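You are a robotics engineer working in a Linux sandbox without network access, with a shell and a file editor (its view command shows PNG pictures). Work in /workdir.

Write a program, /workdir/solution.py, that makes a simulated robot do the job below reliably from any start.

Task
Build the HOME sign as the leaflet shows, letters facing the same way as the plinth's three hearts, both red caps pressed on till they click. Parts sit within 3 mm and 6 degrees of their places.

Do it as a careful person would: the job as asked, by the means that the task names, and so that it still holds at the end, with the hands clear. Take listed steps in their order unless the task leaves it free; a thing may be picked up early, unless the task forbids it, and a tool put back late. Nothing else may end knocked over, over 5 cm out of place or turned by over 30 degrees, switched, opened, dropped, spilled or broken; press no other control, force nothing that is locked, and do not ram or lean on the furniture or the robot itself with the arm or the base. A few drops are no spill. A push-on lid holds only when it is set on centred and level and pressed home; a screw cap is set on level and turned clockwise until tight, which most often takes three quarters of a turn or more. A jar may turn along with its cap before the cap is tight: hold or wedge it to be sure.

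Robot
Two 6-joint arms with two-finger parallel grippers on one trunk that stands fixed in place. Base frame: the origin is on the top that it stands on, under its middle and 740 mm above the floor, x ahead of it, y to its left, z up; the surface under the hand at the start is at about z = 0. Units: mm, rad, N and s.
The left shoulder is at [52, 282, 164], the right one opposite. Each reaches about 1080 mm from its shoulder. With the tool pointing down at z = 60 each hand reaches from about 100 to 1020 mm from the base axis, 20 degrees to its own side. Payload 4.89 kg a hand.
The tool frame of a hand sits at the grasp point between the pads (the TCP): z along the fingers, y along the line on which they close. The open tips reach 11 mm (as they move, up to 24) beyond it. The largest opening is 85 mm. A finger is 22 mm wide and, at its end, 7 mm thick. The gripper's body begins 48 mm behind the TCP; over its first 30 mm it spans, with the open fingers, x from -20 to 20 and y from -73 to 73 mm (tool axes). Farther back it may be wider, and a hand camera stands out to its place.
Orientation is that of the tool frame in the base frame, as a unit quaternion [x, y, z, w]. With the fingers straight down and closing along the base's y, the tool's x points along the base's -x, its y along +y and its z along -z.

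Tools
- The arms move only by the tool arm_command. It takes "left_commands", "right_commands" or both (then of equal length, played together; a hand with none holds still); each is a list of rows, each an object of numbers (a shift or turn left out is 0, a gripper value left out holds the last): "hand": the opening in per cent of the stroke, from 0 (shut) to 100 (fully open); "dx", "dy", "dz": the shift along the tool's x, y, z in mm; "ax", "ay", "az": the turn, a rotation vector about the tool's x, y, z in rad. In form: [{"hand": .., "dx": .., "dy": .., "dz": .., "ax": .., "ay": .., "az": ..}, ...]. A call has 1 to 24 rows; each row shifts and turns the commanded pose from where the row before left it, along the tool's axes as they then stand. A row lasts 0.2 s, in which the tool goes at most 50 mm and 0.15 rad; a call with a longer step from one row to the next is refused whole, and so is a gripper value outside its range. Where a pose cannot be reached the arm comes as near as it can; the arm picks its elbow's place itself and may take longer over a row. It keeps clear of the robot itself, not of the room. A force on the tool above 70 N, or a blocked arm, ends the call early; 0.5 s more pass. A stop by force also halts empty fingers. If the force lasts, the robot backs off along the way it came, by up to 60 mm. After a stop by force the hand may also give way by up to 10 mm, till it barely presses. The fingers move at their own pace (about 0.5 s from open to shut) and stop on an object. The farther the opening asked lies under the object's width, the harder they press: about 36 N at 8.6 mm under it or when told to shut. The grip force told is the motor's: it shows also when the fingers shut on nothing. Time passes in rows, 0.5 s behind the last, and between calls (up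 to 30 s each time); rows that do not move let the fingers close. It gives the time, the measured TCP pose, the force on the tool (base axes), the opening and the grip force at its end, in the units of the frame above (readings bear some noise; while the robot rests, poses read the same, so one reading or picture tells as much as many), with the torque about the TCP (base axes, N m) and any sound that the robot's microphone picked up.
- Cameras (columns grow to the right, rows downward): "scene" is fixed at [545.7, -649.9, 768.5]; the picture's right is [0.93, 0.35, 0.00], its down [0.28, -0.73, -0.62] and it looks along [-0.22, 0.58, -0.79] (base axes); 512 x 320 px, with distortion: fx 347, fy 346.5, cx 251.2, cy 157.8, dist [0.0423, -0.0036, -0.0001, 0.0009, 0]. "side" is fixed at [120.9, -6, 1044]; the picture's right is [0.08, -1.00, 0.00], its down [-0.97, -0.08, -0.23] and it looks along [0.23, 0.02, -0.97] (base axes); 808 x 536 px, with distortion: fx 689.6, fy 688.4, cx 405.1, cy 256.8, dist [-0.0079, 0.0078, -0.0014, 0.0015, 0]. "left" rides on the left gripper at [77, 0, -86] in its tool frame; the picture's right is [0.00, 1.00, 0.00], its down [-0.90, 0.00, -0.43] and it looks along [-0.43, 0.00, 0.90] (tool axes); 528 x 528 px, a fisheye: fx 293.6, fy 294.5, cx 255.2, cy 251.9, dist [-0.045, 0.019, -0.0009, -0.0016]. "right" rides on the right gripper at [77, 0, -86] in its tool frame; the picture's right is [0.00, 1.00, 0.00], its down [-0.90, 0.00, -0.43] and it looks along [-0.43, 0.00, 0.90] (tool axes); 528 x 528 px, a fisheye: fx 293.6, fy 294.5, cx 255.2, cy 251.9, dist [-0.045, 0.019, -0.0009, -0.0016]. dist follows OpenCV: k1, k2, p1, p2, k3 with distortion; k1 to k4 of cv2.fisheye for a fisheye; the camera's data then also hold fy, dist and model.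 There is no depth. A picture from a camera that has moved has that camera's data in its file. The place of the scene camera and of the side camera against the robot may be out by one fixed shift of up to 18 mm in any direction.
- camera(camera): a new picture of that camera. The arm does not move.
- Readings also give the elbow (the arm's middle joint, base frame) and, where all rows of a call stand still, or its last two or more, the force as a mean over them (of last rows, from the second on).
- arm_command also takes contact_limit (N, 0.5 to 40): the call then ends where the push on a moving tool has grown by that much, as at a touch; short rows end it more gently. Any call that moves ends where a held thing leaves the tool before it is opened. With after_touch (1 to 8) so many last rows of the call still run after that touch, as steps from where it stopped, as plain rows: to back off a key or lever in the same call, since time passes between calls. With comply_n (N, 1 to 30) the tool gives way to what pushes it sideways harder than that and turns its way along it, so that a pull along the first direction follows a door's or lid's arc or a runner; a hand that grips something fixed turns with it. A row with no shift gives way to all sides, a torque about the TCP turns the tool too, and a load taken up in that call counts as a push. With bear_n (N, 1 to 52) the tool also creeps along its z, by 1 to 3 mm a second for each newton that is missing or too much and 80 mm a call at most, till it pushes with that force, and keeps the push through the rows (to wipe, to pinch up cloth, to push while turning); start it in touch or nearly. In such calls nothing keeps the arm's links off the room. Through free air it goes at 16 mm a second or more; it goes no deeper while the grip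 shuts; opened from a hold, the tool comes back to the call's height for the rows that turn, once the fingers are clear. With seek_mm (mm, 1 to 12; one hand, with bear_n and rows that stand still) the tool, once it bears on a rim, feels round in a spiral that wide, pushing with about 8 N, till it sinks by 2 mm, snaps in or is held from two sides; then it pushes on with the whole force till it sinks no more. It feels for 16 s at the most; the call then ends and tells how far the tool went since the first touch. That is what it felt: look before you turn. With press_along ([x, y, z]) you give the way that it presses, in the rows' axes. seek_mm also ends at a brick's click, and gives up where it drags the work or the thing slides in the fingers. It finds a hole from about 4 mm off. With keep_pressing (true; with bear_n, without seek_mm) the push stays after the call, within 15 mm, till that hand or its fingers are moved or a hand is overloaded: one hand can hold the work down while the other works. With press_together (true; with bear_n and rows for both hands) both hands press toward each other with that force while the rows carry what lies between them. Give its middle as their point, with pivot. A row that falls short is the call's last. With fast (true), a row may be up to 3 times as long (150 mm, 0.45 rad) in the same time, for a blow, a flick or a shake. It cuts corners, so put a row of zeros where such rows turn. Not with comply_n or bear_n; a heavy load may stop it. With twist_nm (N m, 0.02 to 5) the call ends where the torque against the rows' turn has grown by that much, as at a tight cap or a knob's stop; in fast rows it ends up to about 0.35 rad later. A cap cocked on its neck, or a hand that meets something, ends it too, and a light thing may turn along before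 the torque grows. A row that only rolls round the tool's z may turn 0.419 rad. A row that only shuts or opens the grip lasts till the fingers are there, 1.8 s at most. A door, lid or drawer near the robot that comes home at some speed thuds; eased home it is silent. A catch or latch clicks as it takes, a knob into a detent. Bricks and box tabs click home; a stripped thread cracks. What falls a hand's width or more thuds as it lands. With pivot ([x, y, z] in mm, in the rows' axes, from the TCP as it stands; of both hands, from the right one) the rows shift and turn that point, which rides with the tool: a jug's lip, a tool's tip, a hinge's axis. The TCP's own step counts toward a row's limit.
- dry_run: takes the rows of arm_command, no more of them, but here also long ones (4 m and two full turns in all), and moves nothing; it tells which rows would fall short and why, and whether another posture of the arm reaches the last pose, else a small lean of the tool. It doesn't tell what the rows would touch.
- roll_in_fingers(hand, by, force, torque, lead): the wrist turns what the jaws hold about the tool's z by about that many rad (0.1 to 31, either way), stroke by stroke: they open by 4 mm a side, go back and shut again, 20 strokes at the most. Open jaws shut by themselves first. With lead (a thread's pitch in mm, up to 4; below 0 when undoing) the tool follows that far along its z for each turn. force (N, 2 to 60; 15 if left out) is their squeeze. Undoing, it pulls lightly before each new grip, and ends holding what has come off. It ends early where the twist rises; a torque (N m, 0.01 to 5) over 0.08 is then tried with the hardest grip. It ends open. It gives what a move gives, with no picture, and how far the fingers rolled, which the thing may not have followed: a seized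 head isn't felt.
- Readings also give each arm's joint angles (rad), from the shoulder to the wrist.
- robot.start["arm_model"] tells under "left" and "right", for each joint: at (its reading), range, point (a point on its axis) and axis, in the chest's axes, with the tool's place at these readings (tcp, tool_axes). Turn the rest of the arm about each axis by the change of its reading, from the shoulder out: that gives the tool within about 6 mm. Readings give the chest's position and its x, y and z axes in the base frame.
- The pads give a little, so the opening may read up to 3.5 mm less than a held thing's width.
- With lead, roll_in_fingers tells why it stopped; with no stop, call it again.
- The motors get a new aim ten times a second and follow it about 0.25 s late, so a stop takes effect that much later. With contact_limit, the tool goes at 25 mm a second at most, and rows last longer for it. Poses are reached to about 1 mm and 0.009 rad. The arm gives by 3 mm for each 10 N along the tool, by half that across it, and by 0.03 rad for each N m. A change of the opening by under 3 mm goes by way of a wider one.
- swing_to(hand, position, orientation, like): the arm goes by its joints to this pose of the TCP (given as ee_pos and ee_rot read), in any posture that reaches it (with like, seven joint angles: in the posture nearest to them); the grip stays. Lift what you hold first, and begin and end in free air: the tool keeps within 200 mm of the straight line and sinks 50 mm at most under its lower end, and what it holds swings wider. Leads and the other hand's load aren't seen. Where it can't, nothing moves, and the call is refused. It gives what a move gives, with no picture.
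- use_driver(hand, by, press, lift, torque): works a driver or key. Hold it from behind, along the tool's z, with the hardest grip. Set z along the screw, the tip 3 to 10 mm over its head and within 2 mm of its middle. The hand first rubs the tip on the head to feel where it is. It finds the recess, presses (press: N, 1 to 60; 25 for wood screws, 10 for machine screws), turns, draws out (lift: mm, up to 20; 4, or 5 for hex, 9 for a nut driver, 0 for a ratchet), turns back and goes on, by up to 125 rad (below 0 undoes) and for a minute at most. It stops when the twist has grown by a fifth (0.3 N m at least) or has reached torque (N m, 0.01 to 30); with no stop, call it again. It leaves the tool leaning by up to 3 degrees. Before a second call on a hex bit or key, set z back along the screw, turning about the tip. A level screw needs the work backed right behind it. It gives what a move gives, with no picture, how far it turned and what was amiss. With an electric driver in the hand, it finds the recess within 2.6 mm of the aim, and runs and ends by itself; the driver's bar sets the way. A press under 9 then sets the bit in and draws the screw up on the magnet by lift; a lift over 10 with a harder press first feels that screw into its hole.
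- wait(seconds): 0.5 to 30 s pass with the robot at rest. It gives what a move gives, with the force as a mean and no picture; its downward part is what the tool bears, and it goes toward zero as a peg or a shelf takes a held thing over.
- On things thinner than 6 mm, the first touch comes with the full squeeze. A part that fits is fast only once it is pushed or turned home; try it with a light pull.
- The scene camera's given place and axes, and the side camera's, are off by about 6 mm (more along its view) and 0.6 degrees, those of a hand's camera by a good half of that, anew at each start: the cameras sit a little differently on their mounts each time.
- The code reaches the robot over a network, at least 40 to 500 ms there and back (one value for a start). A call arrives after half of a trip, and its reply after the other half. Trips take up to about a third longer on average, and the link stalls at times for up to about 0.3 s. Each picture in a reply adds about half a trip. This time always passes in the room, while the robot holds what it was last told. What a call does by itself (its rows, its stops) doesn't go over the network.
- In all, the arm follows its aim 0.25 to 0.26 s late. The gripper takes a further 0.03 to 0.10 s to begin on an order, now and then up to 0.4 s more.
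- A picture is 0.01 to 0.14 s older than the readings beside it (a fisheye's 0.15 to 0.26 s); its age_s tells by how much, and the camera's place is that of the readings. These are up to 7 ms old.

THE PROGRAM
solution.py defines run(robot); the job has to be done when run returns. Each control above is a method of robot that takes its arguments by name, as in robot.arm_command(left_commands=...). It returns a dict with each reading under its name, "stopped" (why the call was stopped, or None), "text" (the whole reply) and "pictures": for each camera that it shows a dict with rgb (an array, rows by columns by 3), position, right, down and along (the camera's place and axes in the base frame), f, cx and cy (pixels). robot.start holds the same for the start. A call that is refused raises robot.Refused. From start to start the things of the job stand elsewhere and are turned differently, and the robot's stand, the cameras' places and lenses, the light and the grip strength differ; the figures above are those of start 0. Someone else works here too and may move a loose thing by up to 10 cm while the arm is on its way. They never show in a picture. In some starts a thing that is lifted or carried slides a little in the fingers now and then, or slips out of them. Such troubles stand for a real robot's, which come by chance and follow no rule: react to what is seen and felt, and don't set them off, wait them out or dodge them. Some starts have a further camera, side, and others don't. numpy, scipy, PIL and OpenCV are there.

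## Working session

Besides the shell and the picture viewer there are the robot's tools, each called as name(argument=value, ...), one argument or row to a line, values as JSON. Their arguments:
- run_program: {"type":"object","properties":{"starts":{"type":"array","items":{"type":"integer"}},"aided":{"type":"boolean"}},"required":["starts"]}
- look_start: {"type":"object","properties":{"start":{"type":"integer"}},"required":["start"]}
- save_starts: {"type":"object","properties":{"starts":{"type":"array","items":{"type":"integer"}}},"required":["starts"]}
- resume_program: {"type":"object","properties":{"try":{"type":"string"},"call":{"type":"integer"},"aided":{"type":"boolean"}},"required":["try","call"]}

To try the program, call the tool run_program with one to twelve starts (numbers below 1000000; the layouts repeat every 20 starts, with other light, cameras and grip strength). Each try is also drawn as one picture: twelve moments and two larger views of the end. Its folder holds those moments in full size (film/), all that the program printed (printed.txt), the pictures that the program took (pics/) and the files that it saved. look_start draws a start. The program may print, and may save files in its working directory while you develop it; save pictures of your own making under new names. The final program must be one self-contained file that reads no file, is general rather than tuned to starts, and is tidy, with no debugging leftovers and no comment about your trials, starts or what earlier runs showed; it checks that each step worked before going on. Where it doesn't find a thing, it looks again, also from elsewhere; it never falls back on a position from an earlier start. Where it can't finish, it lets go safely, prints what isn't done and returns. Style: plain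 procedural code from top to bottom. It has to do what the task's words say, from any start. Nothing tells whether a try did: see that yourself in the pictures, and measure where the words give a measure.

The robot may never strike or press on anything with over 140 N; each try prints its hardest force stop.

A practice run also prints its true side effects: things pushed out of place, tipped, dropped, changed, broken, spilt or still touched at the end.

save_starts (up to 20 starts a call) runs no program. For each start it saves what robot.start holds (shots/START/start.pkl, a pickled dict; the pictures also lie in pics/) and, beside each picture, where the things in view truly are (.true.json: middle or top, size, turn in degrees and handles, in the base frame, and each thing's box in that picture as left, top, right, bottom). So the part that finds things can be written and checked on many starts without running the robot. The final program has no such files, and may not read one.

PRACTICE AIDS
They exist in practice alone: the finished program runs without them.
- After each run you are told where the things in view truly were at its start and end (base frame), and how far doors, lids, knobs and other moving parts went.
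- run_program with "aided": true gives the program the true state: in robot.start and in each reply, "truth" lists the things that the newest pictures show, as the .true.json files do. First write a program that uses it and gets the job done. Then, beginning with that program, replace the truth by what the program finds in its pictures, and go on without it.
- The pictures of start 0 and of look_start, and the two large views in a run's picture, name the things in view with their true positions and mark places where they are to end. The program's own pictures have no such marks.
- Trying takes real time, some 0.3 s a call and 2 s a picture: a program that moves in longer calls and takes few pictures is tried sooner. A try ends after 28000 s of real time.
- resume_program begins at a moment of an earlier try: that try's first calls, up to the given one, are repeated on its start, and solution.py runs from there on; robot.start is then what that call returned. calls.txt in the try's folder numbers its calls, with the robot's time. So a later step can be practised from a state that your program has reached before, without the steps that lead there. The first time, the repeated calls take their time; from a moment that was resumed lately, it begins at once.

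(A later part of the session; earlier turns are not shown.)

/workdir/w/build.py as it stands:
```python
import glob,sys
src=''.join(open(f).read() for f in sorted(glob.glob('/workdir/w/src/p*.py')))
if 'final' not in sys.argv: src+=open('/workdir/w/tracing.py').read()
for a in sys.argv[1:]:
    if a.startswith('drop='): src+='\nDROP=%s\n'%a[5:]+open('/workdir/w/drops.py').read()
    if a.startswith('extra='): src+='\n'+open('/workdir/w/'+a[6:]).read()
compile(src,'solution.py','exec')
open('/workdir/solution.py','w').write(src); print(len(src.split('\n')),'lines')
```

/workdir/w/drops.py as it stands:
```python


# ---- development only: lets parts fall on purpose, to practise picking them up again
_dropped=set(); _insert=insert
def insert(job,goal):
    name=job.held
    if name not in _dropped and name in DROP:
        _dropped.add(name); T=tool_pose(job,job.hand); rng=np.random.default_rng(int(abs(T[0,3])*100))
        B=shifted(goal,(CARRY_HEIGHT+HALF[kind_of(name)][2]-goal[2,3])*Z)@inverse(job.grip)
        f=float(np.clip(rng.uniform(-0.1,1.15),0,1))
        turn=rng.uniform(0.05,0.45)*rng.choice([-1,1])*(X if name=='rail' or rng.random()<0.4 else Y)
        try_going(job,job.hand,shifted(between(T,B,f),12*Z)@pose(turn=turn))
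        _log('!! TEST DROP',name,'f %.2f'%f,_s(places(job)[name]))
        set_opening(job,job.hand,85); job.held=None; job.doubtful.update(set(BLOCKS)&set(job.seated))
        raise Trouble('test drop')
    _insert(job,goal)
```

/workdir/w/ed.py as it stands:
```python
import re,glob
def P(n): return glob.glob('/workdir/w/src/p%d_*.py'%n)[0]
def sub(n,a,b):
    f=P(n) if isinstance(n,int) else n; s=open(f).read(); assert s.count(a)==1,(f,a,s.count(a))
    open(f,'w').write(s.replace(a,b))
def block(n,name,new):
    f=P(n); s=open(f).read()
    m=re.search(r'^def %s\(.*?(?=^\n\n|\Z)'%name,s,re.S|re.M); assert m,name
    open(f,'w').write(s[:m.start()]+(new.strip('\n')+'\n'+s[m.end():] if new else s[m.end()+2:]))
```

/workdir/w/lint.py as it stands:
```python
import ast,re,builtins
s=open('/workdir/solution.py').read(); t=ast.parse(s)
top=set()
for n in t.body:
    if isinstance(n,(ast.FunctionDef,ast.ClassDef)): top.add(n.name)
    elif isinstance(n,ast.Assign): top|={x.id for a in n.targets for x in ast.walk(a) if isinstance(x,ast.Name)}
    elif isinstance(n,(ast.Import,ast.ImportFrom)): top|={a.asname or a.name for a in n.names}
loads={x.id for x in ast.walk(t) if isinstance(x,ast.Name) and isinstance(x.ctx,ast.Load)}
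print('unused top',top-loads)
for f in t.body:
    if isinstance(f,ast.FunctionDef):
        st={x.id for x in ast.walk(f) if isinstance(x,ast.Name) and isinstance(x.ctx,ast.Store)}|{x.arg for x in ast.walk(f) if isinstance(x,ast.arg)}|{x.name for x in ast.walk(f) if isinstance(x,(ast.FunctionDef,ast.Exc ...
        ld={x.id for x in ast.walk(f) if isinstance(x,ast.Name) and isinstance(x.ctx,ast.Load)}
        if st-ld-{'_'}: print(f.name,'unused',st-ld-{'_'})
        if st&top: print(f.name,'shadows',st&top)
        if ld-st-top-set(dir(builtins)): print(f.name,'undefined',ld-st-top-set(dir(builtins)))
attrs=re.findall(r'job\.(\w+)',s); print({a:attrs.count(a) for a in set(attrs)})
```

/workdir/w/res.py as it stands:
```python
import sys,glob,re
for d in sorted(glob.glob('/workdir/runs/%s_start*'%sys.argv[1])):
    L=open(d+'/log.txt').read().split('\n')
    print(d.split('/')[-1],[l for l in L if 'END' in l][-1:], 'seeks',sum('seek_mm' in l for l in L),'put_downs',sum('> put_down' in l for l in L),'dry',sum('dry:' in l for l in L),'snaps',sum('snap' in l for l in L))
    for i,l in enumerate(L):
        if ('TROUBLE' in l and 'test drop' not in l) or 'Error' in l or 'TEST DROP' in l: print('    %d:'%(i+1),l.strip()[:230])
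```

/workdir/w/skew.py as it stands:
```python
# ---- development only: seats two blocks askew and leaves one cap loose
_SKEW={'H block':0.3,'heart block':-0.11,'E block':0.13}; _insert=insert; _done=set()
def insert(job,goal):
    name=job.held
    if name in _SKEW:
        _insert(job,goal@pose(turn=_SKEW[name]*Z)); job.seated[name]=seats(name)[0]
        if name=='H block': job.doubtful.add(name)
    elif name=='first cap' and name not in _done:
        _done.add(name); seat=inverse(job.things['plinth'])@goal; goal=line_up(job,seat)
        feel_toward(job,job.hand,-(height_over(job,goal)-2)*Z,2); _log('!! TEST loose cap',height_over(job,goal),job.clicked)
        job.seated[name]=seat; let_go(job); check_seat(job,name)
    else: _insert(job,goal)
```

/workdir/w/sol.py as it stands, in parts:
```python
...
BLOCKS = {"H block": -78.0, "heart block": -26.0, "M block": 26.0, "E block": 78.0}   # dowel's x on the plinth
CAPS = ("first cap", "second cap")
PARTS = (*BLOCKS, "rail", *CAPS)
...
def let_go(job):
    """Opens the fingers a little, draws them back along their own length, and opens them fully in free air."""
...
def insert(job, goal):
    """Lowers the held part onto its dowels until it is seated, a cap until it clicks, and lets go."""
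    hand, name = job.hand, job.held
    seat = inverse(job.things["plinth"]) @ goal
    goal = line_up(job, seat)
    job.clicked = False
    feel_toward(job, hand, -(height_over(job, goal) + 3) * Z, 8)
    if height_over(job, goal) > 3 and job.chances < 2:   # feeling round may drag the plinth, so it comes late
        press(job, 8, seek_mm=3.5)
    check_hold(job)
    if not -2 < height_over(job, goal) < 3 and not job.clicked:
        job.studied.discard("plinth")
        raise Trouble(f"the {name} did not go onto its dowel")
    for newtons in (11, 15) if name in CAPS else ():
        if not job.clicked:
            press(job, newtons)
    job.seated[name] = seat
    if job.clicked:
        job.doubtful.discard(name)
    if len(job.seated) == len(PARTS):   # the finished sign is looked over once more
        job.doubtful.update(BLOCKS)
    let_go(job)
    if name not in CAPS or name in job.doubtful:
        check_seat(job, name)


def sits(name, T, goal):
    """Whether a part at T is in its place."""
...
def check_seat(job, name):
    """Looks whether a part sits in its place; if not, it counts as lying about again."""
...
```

```bash
cd /workdir; python3 w/res.py 019; for s in 140 141; do echo == $s; grep -n -A14 -E "> (press_cap|square_up)|TEST loose" runs/019_start$s/log.txt | grep -v -E "settle|picture" | cut -c1-210 | head -90; done
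```

```text
019_start140 ['END calls 451 pictures 74 real 493 s robot t 801.3'] seeks 0 put_downs 0 dry 0 snaps 2
    97: !! TROUBLE the left hand did not arrive: stopped in row 9 (left hand): the held thing left the tool; the commanded pose is now the measured one
019_start141 ['END calls 714 pictures 98 real 778 s robot t 1304.5'] seeks 0 put_downs 2 dry 2 snaps 2
    125: !! TROUBLE the right hand did not arrive: stopped in row 9 (right hand): the held thing left the tool; the commanded pose is now the measured one
    162: !! TROUBLE the left hand did not arrive: stopped in row 9 (left hand): the held thing left the tool; the commanded pose is now the measured one
    220: !! TROUBLE the left hand did not arrive: it fell short
    383: !! TROUBLE the second cap did not go onto its dowel
019_start142 ['END calls 503 pictures 76 real 544 s robot t 856.7'] seeks 0 put_downs 1 dry 0 snaps 2
019_start147 ['END calls 436 pictures 66 real 455 s robot t 724.7'] seeks 0 put_downs 0 dry 1 snaps 2
== 140
71:> square_up  H block  @112
73-    sits H block False [ 0.19  0.44 -0.21] deg [-0.03 -0.01 17.02] {'shown': 0.74, 'edges': 0.79, 'colour': 0.99, 'hole': 0.0}
74-     cmd left 1 {} stop:  pos [315.6  34.2 146.6] F [0.2 0.1 0.1] w 68.3 t 214.1
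76-     cmd left 8 {'contact_limit': 6} stop:  pos [315.5  33.7  82.7] F [ 0.9  0.6 -0.4] w 68.3 t 219.1
78-     cmd left 1 {} stop:  pos [315.5  33.6  83.2] F [ 0.6  0.3 -0.4] w 43.9 t 222.1
79-     cmd left 1 {} stop:  pos [315.5  33.6  83.2] F [-1.  -0.1 -0.9] w 68.4 t 223.4
80-     cmd left 1 {} stop:  pos [315.3  34.2 147.4] F [ 0.  -0.2 -0.2] w 85.2 t 227.1
81-> fetch  heart block  @125
82-  > study  heart block  @125
85-     faces [T(355.7 321.3 27.7|y75.8 t0.3),4.00]
--
102:> square_up  H block  @153
104-    sits H block True [-0.36  0.53 -0.56] deg [-0.06 -0.03  0.45] {'shown': 0.74, 'edges': 0.83, 'colour': 1.0, 'hole': 0.0}
105-> fetch  heart block  @157
106-  > study  heart block  @157
109-     faces [T(356.2 321.1 27.4|y77.4 t0.4),4.00]
111-     faces [T(356.2 321.0 27.4|y77.3 t0.1),36.34]
112-   studied heart block T(356.2 321.0 27.4|y77.3 t0.1) err [0.16 0.01 0.38] yaw 0.3 (true tilt 0) [0.75, 0.82, 0.8]
113-     cmd left 1 {} stop:  pos [383.7 293.   85.5] F [-0.1 -0.4 -0.7] w 60.8 t 319.2
114-  > pick  heart block plan(left T(356.1 321.0 42.6|y-102.7 t0.1) w44 gap8 grip[ 0.   -0.   15.23]) {'chances': 4} @173
--
259:!! TEST loose cap 7.477023055531518 False
260-> let_go   @360
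261-     cmd right 1 {} stop:  pos [316.1  34.  123.8] F [-0.5 -0.6  0.8] w 30.3 t 655.7
262-     cmd right 1 {} stop:  pos [316.4  33.7 156. ] F [-0.8 -0.2  0.1] w 85.4 t 659.3
263-> check_seat  first cap  @363
265-    sits first cap True [ 0.56 -0.23 -0.22] deg [ 0.02 -0.   -0.31] {'shown': 0.6, 'edges': 0.98, 'colour': 1.0, 'hole': 0.0}
266:> press_cap  first cap  @365
267-  > check_seat  first cap  @368
269-      sits first cap True [0.33 0.06 0.11] deg [-0.01 -0.01  0.26] {'shown': 0.6, 'edges': 0.96, 'colour': 1.0, 'hole': 0.0}
270-     cmd right 1 {} stop:  pos [315.9  33.6 201.9] F [-1.1  0.1  0.4] w 0.2 t 672.6
272-     cmd right 4 {'contact_limit': 6} stop: stopped in row 4 (right hand): TOUCH pos [316.2  34.3 135.8] F [-0.9  0.3  0.1] w 0.2 t 681.8 heard: snap
273-     cmd right 1 {} stop:  pos [315.4  33.8 175.1] F [-0.2  0.1 -0.1] w 85.1 t 685.5
274-> fetch  second cap  @378
275-  > study  second cap  @378
278-   studied second cap T(426.7 -70.2 10.5|y-75.2 t0.0) err [-0.27 -1.21  0.49] yaw -45.2 (true tilt 0) [1.0, 1.0]
279-     cmd right 1 {} stop:  pos [413.6 -75.4  54.9] F [ 0.9  0.3 -0.6] w 38.0 t 702.6
280-  > pick  second cap plan(right T(426.7 -70.2 26.7|y-120.2 t0.0) w22 gap8 grip[-0.   -0.   16.24]) {'chances': 4} @390
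--
302:> square_up  H block  @413
304-    sits H block True [-0.03  0.55 -0.17] deg [-0.05 -0.01  0.6 ] {'shown': 0.49, 'edges': 0.97, 'colour': 1.0, 'hole': 0.0}
305:> square_up  heart block  @417
307-    sits heart block False [-0.03  0.24  0.14] deg [-0.01 -0.02 -6.28] {'shown': 0.42, 'edges': 0.96, 'colour': 0.58, 'hole': 0.0}
308-     cmd right 1 {} stop:  pos [314.5 -18.6 147.2] F [ 0.5  0.2 -0.3] w 68.2 t 755.4
310-     cmd right 8 {'contact_limit': 6} stop:  pos [315.7 -18.1  82.2] F [-0.3 -0.1 -0.7] w 68.2 t 762.9
312-     cmd right 1 {} stop:  pos [315.4 -18.9  82.2] F [-0.2 -0.2 -0.7] w 44.5 t 769.8
313-     cmd right 1 {} stop:  pos [315.4 -18.9  82.2] F [-0.2  0.3 -0.3] w 68.1 t 771.1
314-     cmd right 1 {} stop:  pos [314.6 -18.2 147.5] F [ 0.5  0.7 -0.1] w 85.3 t 774.8
315:> square_up  M block  @434
317-    sits M block True [0.32 0.18 0.04] deg [-0.02 -0.01  0.14] {'shown': 0.42, 'edges': 0.98, 'colour': 0.77, 'hole': 0.0}
318:> square_up  E block  @438
320-    sits E block False [ 0.17  0.36 -0.06] deg [ 0.   -0.01  7.02] {'shown': 0.39, 'edges': 1.0, 'colour': 0.98, 'hole': 0.0}
321-     cmd right 1 {} stop:  pos [ 315.1 -122.2  146.2] F [ 1.1 -0.3  0.3] w 68.0 t 785.2
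323-     cmd right 8 {'contact_limit': 6} stop:  pos [ 315.  -122.9   81.9] F [-0.3 -0.2  0.7] w 68.0 t 790.2
325-     cmd right 1 {} stop:  pos [ 314.8 -122.8   82.1] F [ 0.4 -0.2 -0.5] w 43.8 t 792.0
326-     cmd right 1 {} stop:  pos [ 314.9 -122.7   82.1] F [-0.4  0.5  0.6] w 68.5 t 793.2
327-     cmd right 1 {} stop:  pos [ 315.6 -123.4  147.3] F [ 0.6 -1.1  0.3] w 85.0 t 797.0
== 141
70:> square_up  H block  @126
72-    sits H block False [-0.12  0.07 -0.22] deg [-0.01 -0.05 16.95] {'shown': 0.61, 'edges': 0.88, 'colour': 1.0, 'hole': 0.0}
73-     cmd right 1 {} stop:  pos [314.7 -27.  147.9] F [ 0.1 -0.7  0. ] w 67.9 t 256.5
75-     cmd right 8 {'contact_limit': 6} stop:  pos [315.1 -26.7  83. ] F [-0.1  0.  -0.7] w 67.9 t 265.5
77-     cmd right 1 {} stop:  pos [315.6 -27.3  82.2] F [-0.2  0.4 -0.3] w 44.3 t 278.0
78-     cmd right 1 {} stop:  pos [315.6 -27.3  82.2] F [ 0.4  0.  -0.1] w 68.6 t 279.3
79-     cmd right 1 {} stop:  pos [314.9 -28.5 146.8] F [ 0.1 -1.1 -0.1] w 85.2 t 283.1
80-> fetch  heart block  @149
81-  > study  heart block  @149
84-     faces [T(358.5 102.2 27.3|y-161.5 t0.6),48.80]
--
130:> square_up  H block  @217
132-    sits H block True [ 0.44  0.45 -0.2 ] deg [-0.05 -0.02 -0.46] {'shown': 0.74, 'edges': 0.83, 'colour': 0.82, 'hole': 0.0}
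133:> square_up  heart block  @221
135-    sits heart block False [-0.09  0.09  0.11] deg [ 0.01 -0.05 -6.27] {'shown': 0.75, 'edges': 0.99, 'colour': 0.68, 'hole': 0.0}
136-     cmd right 1 {} stop:  pos [313.7 -77.8 147.3] F [-0.2 -0.7 -0.5] w 68.3 t 411.9
138-     cmd right 8 {'contact_limit': 6} stop:  pos [316.  -79.5  82.2] F [-0.3  0.7 -0.8] w 68.3 t 419.7
140-     cmd right 1 {} stop:  pos [315.  -79.2  81.9] F [0.  0.4 0.8] w 44.2 t 426.7
141-     cmd right 1 {} stop:  pos [315.  -79.2  81.8] F [ 0.2  1.1 -0.1] w 68.5 t 428.1
142-     cmd right 1 {} stop:  pos [314.7 -80.6 146. ] F [ 0.2 -0.8  0.2] w 85.2 t 431.9
143-> fetch  M block  @238
144-  > study  M block  @238
147-     faces [T(151.2 -23.0 22.2|y7.0 t89.9),0.00]
--
167:> square_up  H block  @276
169-    sits H block True [ 0.54  0.47 -0.03] deg [-0.06 -0.08 -0.72] {'shown': 0.74, 'edges': 0.87, 'colour': 0.81, 'hole': 0.0}
170:> square_up  heart block  @280
172-    sits heart block True [-0.61 -0.1  -0.  ] deg [ 0.02 -0.12  0.42] {'shown': 0.72, 'edges': 0.99, 'colour': 0.73, 'hole': 0.0}
173-> fetch  M block  @284
174-  > study  M block  @284
175-    > park  left  @284
178-     faces [T(113.7 78.9 22.2|y-120.0 t0.4),0.32]
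180-     faces [T(113.5 79.0 22.3|y-119.9 t0.3),12.18]
181-   studied M block T(113.5 79.0 22.3|y-119.9 t0.3) err [ 0.49 -0.03  0.31] yaw 0.1 (true tilt 180) [0.97, 0.92, 0.9]
182-     cmd right 1 {} stop:  pos [128.7  42.8  79.9] F [ 0.1  0.1 -0.3] w 60.4 t 577.6
183-  > pick  M block plan(right T(117.5 86.0 35.2|y-120.1 t32.0) w44 gap8 grip[ 0.   -0.   15.23]) {'chances': 0} @305
--
344:!! TEST loose cap 1.7522694071836042 False
345-> let_go   @577
346-     cmd left 1 {} stop:  pos [315.9 -26.5 118.9] F [-0.6  0.2 -0.1] w 30.7 t 1073.1
347-     cmd left 1 {} stop:  pos [316.3 -27.5 152.2] F [0.4 0.5 0.2] w 85.0 t 1076.7
348-> check_seat  first cap  @580
350-    sits first cap True [ 0.11 -0.46  0.31] deg [0.01 0.01 0.02] {'shown': 0.62, 'edges': 1.0, 'colour': 1.0, 'hole': 0.0}
351:> press_cap  first cap  @582
352-  > check_seat  first cap  @584
354-      sits first cap True [0.1  0.18 0.14] deg [ 0.   -0.   -0.04] {'shown': 0.6, 'edges': 0.89, 'colour': 1.0, 'hole': 0.0}
355-     cmd left 1 {} stop:  pos [316.2 -25.2 200.3] F [ 0.   0.7 -0.3] w 0.0 t 1087.5
357-     cmd left 4 {'contact_limit': 6} stop: stopped in row 4 (left hand): TOUCH pos [314.9 -26.2 135.4] F [-0.6  0.2 -0.1] w 0.0 t 1092.9 heard: snap
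358-     cmd left 1 {} stop:  pos [315.3 -25.2 174.4] F [-1.1  0.6  0. ] w 85.4 t 1096.7
359-> fetch  second cap  @591
360-  > study  second cap  @591
363-   studied second cap T(252.5 -422.9 15.2|y11.8 t0.0) err [0.49 0.13 0.15] yaw -128.2 (true tilt 0) [0.97, 0.99]
364-     cmd left 1 {} stop:  pos [ 266.9 -426.9   60.9] F [-0.4 -0.4 -0.2] w 37.8 t 1115.6
365-  > pick  second cap plan(left T(252.5 -422.9 31.4|y-18.2 t0.0) w22 gap8 grip[ 0.   -0.   16.23]) {'chances': 4} @603
--
412:> square_up  H block  @667
414-    sits H block True [ 0.4   0.54 -0.08] deg [-0.05 -0.01 -0.48] {'shown': 0.54, 'edges': 0.95, 'colour': 0.96, 'hole': 0.0}
415:> square_up  heart block  @671
417-    sits heart block True [-0.39 -0.06  0.05] deg [ 0.   -0.04  0.78] {'shown': 0.41, 'edges': 0.99, 'colour': 0.53, 'hole': 0.0}
418:> square_up  M block  @675
420-    sits M block True [-0.14 -0.5  -0.23] deg [ 0.05 -0.02 -0.08] {'shown': 0.4, 'edges': 0.94, 'colour': 0.83, 'hole': 0.0}
421:> square_up  E block  @679
423-    sits E block False [-0.18  0.64 -0.24] deg [-0.03 -0.03  7.85] {'shown': 0.4, 'edges': 0.95, 'colour': 0.98, 'hole': 0.0}
424-     cmd left 1 {} stop:  pos [ 314.8 -183.   147.4] F [0.9 0.8 0. ] w 67.8 t 1247.5
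426-     cmd left 8 {'contact_limit': 6} stop:  pos [ 315.6 -183.    81.2] F [ 0.2  0.5 -0.3] w 67.8 t 1254.0
428-     cmd left 1 {} stop:  pos [ 314.5 -181.8   82.8] F [-0.5 -0.1 -0.6] w 44.5 t 1263.6
429-     cmd left 1 {} stop:  pos [ 314.5 -181.8   82.8] F [-0.6 -0.4 -0.4] w 68.5 t 1264.8
430-     cmd left 1 {} stop:  pos [ 315.7 -180.5  148.9] F [ 0.8 -1.1  0.7] w 85.2 t 1268.7
431:> press_cap  second cap  @697
432-  > check_seat  second cap  @699
434-      sits second cap True [ 0.46 -0.14  0.13] deg [ 0.   -0.   -0.05] {'shown': 0.6, 'edges': 1.0, 'colour': 1.0, 'hole': 0.0}
435-     cmd left 1 {} stop:  pos [ 314.6 -183.1  199.8] F [0.8 0.5 0.3] w 0.1 t 1277.1
437-     cmd left 4 {'contact_limit': 6} stop: stopped in row 4 (left hand): TOUCH pos [ 316.3 -181.7  136.2] F [-0.1 -0.1  0.6] w 0.1 t 1283.7
438-     cmd left 8 {'bear_n': 15} stop:  pos [ 316.5 -182.   135.8] F [ 1.6  2.4 15.2] w 0.1 t 1286.3
439-     cmd left 8 {'bear_n': 25} stop:  pos [ 316.6 -182.6  135.7] F [-0.6  4.7 23.5] w 0.1 t 1288.8
440-     cmd left 8 {'bear_n': 35} stop:  pos [ 316.7 -182.9  135.6] F [-2.9  4.7 36.5] w 0.1 t 1291.3
441-     cmd left 1 {} stop:  pos [ 317.  -183.3  175.5] F [ 0.  -0.2 -0.8] w 84.9 t 1297.0
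```

```bash
cd /workdir; sed -n '365,411p' runs/019_start141/log.txt | cut -c1-260; echo; sed -n '183,235p' runs/019_start141/log.txt | cut -c1-260
```

```text
  > pick  second cap plan(left T(252.5 -422.9 31.4|y-18.2 t0.0) w22 gap8 grip[ 0.   -0.   16.23]) {'chances': 4} @603
     picture 84 left T(251.1 -421.4 82.5|y-18.1 t0.4)
     settle 0.7 calls 2 from [-1.24  1.54 26.6 ] to [ 0.16  0.24 -0.  ] mrad [ 3.75 -0.61 -7.12]
       cmd left 7 {'contact_limit': 6} stop:  pos [ 253.  -423.3   31.7] F [ 0.4 -0.4 -0.3] w 37.8 t 1126.9
     settle 0.4 calls 4 from [ 0.66 -0.36  0.3 ] to [-0.34 -0.46  0.1 ] mrad [-6.12  0.97  3.07]
       cmd left 1 {} stop:  pos [ 252.  -423.4   31.5] F [-0.7 -0.4  0. ] w 22.1 t 1133.7
> insert  T(314.8 -181.6 101.2|y14.8 t0.0)  @615
  > line_up  T(78.0 0.0 82.3|y105.0 t0.0)  @615
     picture 85 left T(314.7 -182.6 164.4|y-15.6 t0.3)
     grip [-0.57  0.23 15.49] tilt(y) -0.0 {'shown': 0.58, 'edges': 0.96, 'colour': 1.0, 'hole': 0.0} plinth T(315.1 -103.6 18.9|y-90.2 t0.0) {'shown': 0.48, 'edges': 0.79, 'colour': 0.99, 'hole': 0.0}
     settle calls 4 from [-1.17 -0.96 35.52] to [0.03 0.14 0.42] mrad [-0.36 -0.46  1.7 ]
     picture 86 left T(315.9 -181.5 129.3|y-15.1 t0.0)
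     grip [-0.22  0.33 15.32] tilt(y) -0.3 {'shown': 0.58, 'edges': 0.99, 'colour': 0.98, 'hole': 0.0} plinth T(315.5 -103.7 18.9|y-90.2 t0.0) {'shown': 0.45, 'edges': 0.87, 'colour': 0.97, 'hole': 0.0}
     settle calls 0 from [ 0.06 -0.13  0.6 ] to [ 0.06 -0.13  0.6 ] mrad [-1.61 -5.18  0.69]
   height over 12.80
     cmd left 4 {'contact_limit': 8} stop: stopped in row 4 (left hand): TOUCH pos [ 316.3 -180.8  123.7] F [-0.3  0.5  0.2] w 21.4 t 1153.0
   height over 7.20
   height over 7.20
  !! TROUBLE the second cap did not go onto its dowel
> recover   @626
   picture 87 left T(315.4 -180.3 190.1|y-15.1 t0.0)
> study  plinth  @630
   picture 88 left T(246.2 -332.2 296.5|y-27.1 t0.2)
     dry: left hand would fall short: row 11, 12, 13, 14, 15 (row 11: the arm would meet the other arm; short by 13.0 mm and 0.087 rad; another posture of the arm reaches the last pose)
   picture 89 left T(384.5 123.6 298.5|y153.0 t0.2)
   faces [T(315.0 -103.2 18.9|y-90.1 t0.0),10.00]
 studied plinth T(315.0 -103.2 18.9|y-90.1 t0.0) err [ 0.03  0.83 -0.11] yaw -0.1 (true tilt 0) [0.99, 0.99]
> insert  T(314.8 -181.2 101.2|y179.9 t0.0)  @641
  > line_up  T(78.0 -0.0 82.3|y-90.0 t0.0)  @641
     picture 90 left T(315.0 -180.1 161.2|y150.1 t0.7)
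     grip [-0.64  0.32 15.03] tilt(y) -0.3 {'shown': 0.56, 'edges': 1.0, 'colour': 0.99, 'hole': 0.0} plinth T(315.0 -103.2 18.9|y-90.1 t0.0) {'shown': 0.44, 'edges': 0.84, 'colour': 0.83, 'hole': 0.0}
     settle calls 4 from [ 0.85  1.13 32.79] to [-0.05 -0.27 -0.01] mrad [ 1.5  -6.31  4.48]
     picture 91 left T(314.1 -181.5 128.4|y150.1 t0.6)
     grip [-0.48  0.19 15.13] tilt(y) -0.3 {'shown': 0.56, 'edges': 1.0, 'colour': 1.0, 'hole': 0.0} plinth T(315.1 -103.3 18.9|y-90.2 t0.0) {'shown': 0.41, 'edges': 0.78, 'colour': 0.84, 'hole': 0.0}
     settle calls 8 from [-0.83 -0.3  -0.11] to [-0.43  1.   -0.11] mrad [-2.3   1.97 -0.27]
   height over 12.09
     cmd left 4 {'contact_limit': 8} stop:  pos [ 314.8 -181.1  115.8] F [-1.1 -1.3  6.4] w 21.4 t 1213.3
   height over -0.51
   height over -0.51
     cmd left 8 {'bear_n': 11} stop:  pos [ 314.9 -181.5  113.9] F [-2.1 -1.1 11.8] w 22.0 t 1215.8
     cmd left 8 {'bear_n': 15} stop:  pos [ 314.9 -181.5  113.9] F [-1.4 -0.3 14.2] w 22.0 t 1218.3
  > let_go   @662
       cmd left 1 {} stop:  pos [ 314.8 -181.4  113.9] F [-0.1  0.1  0.8] w 30.7 t 1220.2 heard: snap
       cmd left 1 {} stop:  pos [ 315.8 -180.8  138.7] F [ 0.3 -0.6  0.7] w 84.7 t 1223.8
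  > check_seat  second cap  @665
     picture 92 left T(315.7 -180.8 138.7|y149.7 t0.3)
      sits second cap True [ 0.06  0.01 -0.07] deg [-0.02  0.01 -0.12] {'shown': 0.62, 'edges': 0.97, 'colour': 1.0, 'hole': 0.0}

  > pick  M block plan(right T(117.5 86.0 35.2|y-120.1 t32.0) w44 gap8 grip[ 0.   -0.   15.23]) {'chances': 0} @305
     picture 48 right T(128.1 108.9 77.4|y-119.6 t32.1)
     settle 0.7 calls 2 from [ 1.5   6.06 11.57] to [-0.2   0.16 -0.03] mrad [-2.47  0.34 -1.57]
       cmd right 10 {'contact_limit': 6} stop:  pos [116.8  85.7  35.8] F [-0.1  0.  -0.2] w 60.4 t 592.4
     settle 0.4 calls 3 from [-0.44 -0.52  0.5 ] to [ 0.06  0.38 -0.7 ] mrad [ 5.47 -4.59 -0.69]
       cmd right 1 {} stop:  pos [117.4  86.7  34.7] F [-0.5  0.3  1. ] w 44.1 t 598.1
> put_down   @315
   picture 49 right T(203.4 -32.5 101.6|y90.1 t35.2)
   settle 1.5 calls 2 from [ 3.4  -0.51 25.11] to [-0.2  -0.11  0.31] mrad [ 3.49 -0.    0.  ]
     cmd right 11 {'contact_limit': 4} stop: stopped in row 11 (right hand): TOUCH pos [200.1 -32.1  45.5] F [ 0.  -0.4  0.2] w 44.1 t 618.7
  > let_go   @324
       cmd right 1 {} stop:  pos [200.9 -33.5  45.7] F [0.9 1.  0.4] w 53.4 t 620.1
       cmd right 1 {} stop:  pos [200.5  -8.1 108. ] F [-0.1 -0.8  0. ] w 85.3 t 624.0
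   picture 50 right T(200.4 -9.2 188.1|y90.0 t35.1)
    stock: M block new T(200.7 -31.2 20.9|y-0.2 t0.3) err [ 0.73 -1.24 -1.1 ] yaw 89.8 (true tilt 90)
    stock: second cap from T(253.0 -423.5 12.7|y-7.8 t0.0) T(252.6 -431.2 12.4|y-9.0 t0.0) err [ 0.62 -8.24 -2.64] yaw -149.0 (true tilt 0)
> fetch  M block  @330
  > study  M block  @330
     picture 51 right T(200.6 10.5 80.8|y90.0 t0.1)
     picture 52 right T(163.5 -47.0 77.4|y-157.4 t0.3)
     faces [T(200.6 -30.3 22.2|y-36.4 t89.9),15.41]
   studied M block T(200.6 -30.3 22.2|y-36.4 t89.9) err [ 0.6  -0.31  0.17] yaw 53.6 (true tilt 90) [0.95, 0.92]
  > park  right  @338
     dry: left hand would fall short: row 24 (row 24: the arm would meet the robot's body; short by 12.0 mm and 0.0 rad; no clear posture reaches the last pose from here; it does with the tool turned by [0.209,
     cmd left 1 {} stop:  pos [347.2 149.6 298.9] F [-0.1  0.1 -0.3] w 60.4 t 659.0
  > pick  M block plan(left T(200.6 -38.4 35.1|y-90.0 t32.0) w44 gap8 grip[ 0.    0.   15.23]) {'chances': 0} @347
     picture 53 left T(198.4 -61.2 76.9|y-90.1 t31.9)
     settle 0.7 calls 3 from [-1.52 -3.89 11.32] to [ 0.68 -0.49 -0.08] mrad [-0.9  -1.14 -0.69]
       cmd left 10 {'contact_limit': 6} stop:  pos [199.7 -38.5  35.3] F [-0.4  1.   0.2] w 60.5 t 675.0
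     settle 0.4 calls 3 from [-0.35 -0.25  0.26] to [-0.15 -0.35 -0.54] mrad [-0.9  -1.14 -0.69]
       cmd left 1 {} stop:  pos [200.3 -38.6  34.6] F [-0.3 -0.4  0.1] w 43.9 t 680.7
> put_down   @358
   picture 54 left T(193.8 -78.0 102.3|y0.4 t35.1)
   settle 1.5 calls 2 from [ 2.02  2.   25.89] to [ 0.62 -0.4  -0.71] mrad [ 3.11 -0.68 -3.21]
     cmd left 11 {'contact_limit': 4} stop:  pos [190.8 -80.3  41.8] F [ 0.8 -0.4  0. ] w 43.9 t 707.2
  > let_go   @367
       cmd left 1 {} stop:  pos [191.5 -80.5  42. ] F [ 0.3  0.  -0.2] w 53.2 t 708.5
    !! TROUBLE the left hand did not arrive: it fell short
> recover   @369
     cmd left 1 {} stop:  pos [191.4 -80.5  42. ] F [-0.4 -0.4  0. ] w 57.5 t 713.3
     cmd left 1 {} stop:  pos [190.8 -79.5 189.1] F [-0.2  0.   0.1] w 85.2 t 718.3
   picture 55 left T(190.8 -79.5 189.2|y-0.1 t35.2)
    stock: M block new T(187.4 -80.4 23.5|y0.0 t0.0) err [-0.65 -0.38  1.54] yaw 0.0 (true tilt 0)
> fetch  M block  @375
  > study  M block  @375
     picture 56 left T(225.8 -83.9 82.2|y-0.1 t0.3)
     picture 57 left T(175.2 -114.6 79.0|y-112.4 t0.1)
     faces [T(187.4 -80.5 22.1|y-0.4 t0.2),26.30]
   studied M block T(187.4 -80.5 22.1|y-0.4 t0.2) err [-0.56 -0.55  0.07] yaw -0.4 (true tilt 0) [0.98, 0.92]
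     cmd left 1 {} stop:  pos [ 175.2 -114.6   79. ] F [-0.1  0.8  0.5] w 60.4 t 744.0
  > pick  M block plan(left T(187.4 -80.6 37.3|y179.6 t0.2) w44 gap8 grip[-0.   -0.   15.23]) {'chances': 4} @388
     picture 58 left T(184.9 -80.2 89.3|y179.8 t0.3)
     settle 0.7 calls 3 from [-2.79  0.06 16.13] to [-0.49  0.06  0.13] mrad [-4.01  1.55 -1.45]
```

```bash
cd /workdir/w; cat > e.py <<'EOF'
from ed import *
sub(6,'''    if job.clicked:
        job.doubtful.discard(name)
    if len(job.seated) == len(PARTS):   # the finished sign is looked over once more
        job.doubtful.update(BLOCKS)
    let_go(job)
    if name not in CAPS or name in job.doubtful:
        check_seat(job, name)
''','''    if len(job.seated) == len(PARTS):   # the finished sign is looked over once more
        job.doubtful.update(BLOCKS)
    let_go(job)
    if name in CAPS and job.clicked:
        job.doubtful.discard(name)
    else:
        check_seat(job, name)
''')
EOF
python3 e.py; python3 build.py final; python3 lint.py | head -3; ls ../runs/019_start141 | head -20; head -c 600 ../runs/019_start141/calls.txt; df -h /workdir | tail -1; du -sh ../runs
```

```text
1684 lines
unused top {'run'}
{'white': 3, 'arm': 6, 'hand': 43, 'views': 3, 'mount': 7, 'held': 27, 'robot': 7, 'seated': 15, 'missed': 4, 'calibrated': 6, 'reading': 10, 'studied': 10, 'doubtful': 8, 'things': 44, 'clicked': 9, 'grip': 14, 'width': 7, 'chances': 5, 'heading': 2, 'ups': 2}
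calls.txt
film
film.png
log.txt
pics
printed.txt
shots00.pkl
shots01.pkl
shots02.pkl
solution.py
1 2.4 s arm_command
2 3.8 s wait
3 4.2 s camera
4 7.0 s arm_command
5 8.4 s wait
6 8.8 s camera
7 13.6 s arm_command
8 15.8 s dry_run
9 19.1 s arm_command
10 20.5 s wait
11 20.9 s camera
12 22.3 s dry_run
13 28.1 s arm_command
14 30.2 s arm_command
15 31.6 s wait
16 32.0 s camera
17 33.3 s dry_run
18 37.0 s arm_command
19 38.4 s wait
20 38.8 s camera
21 40.2 s dry_run
22 42.5 s arm_command
23 44.0 s wait
24 44.3 s camera
25 45.9 s dry_run
26 51.6 s arm_command
27 55.2 s arm_command
28 56.6 s wait
29 57.0 s camera
30 58.2 s dry_run
31 60.8 s arm_command
32 62.1 s wait
33 62.5 s camera
34 64.4 s/dev/vda        252G  4.0G   78G   5% /
2.5G	../runs
```

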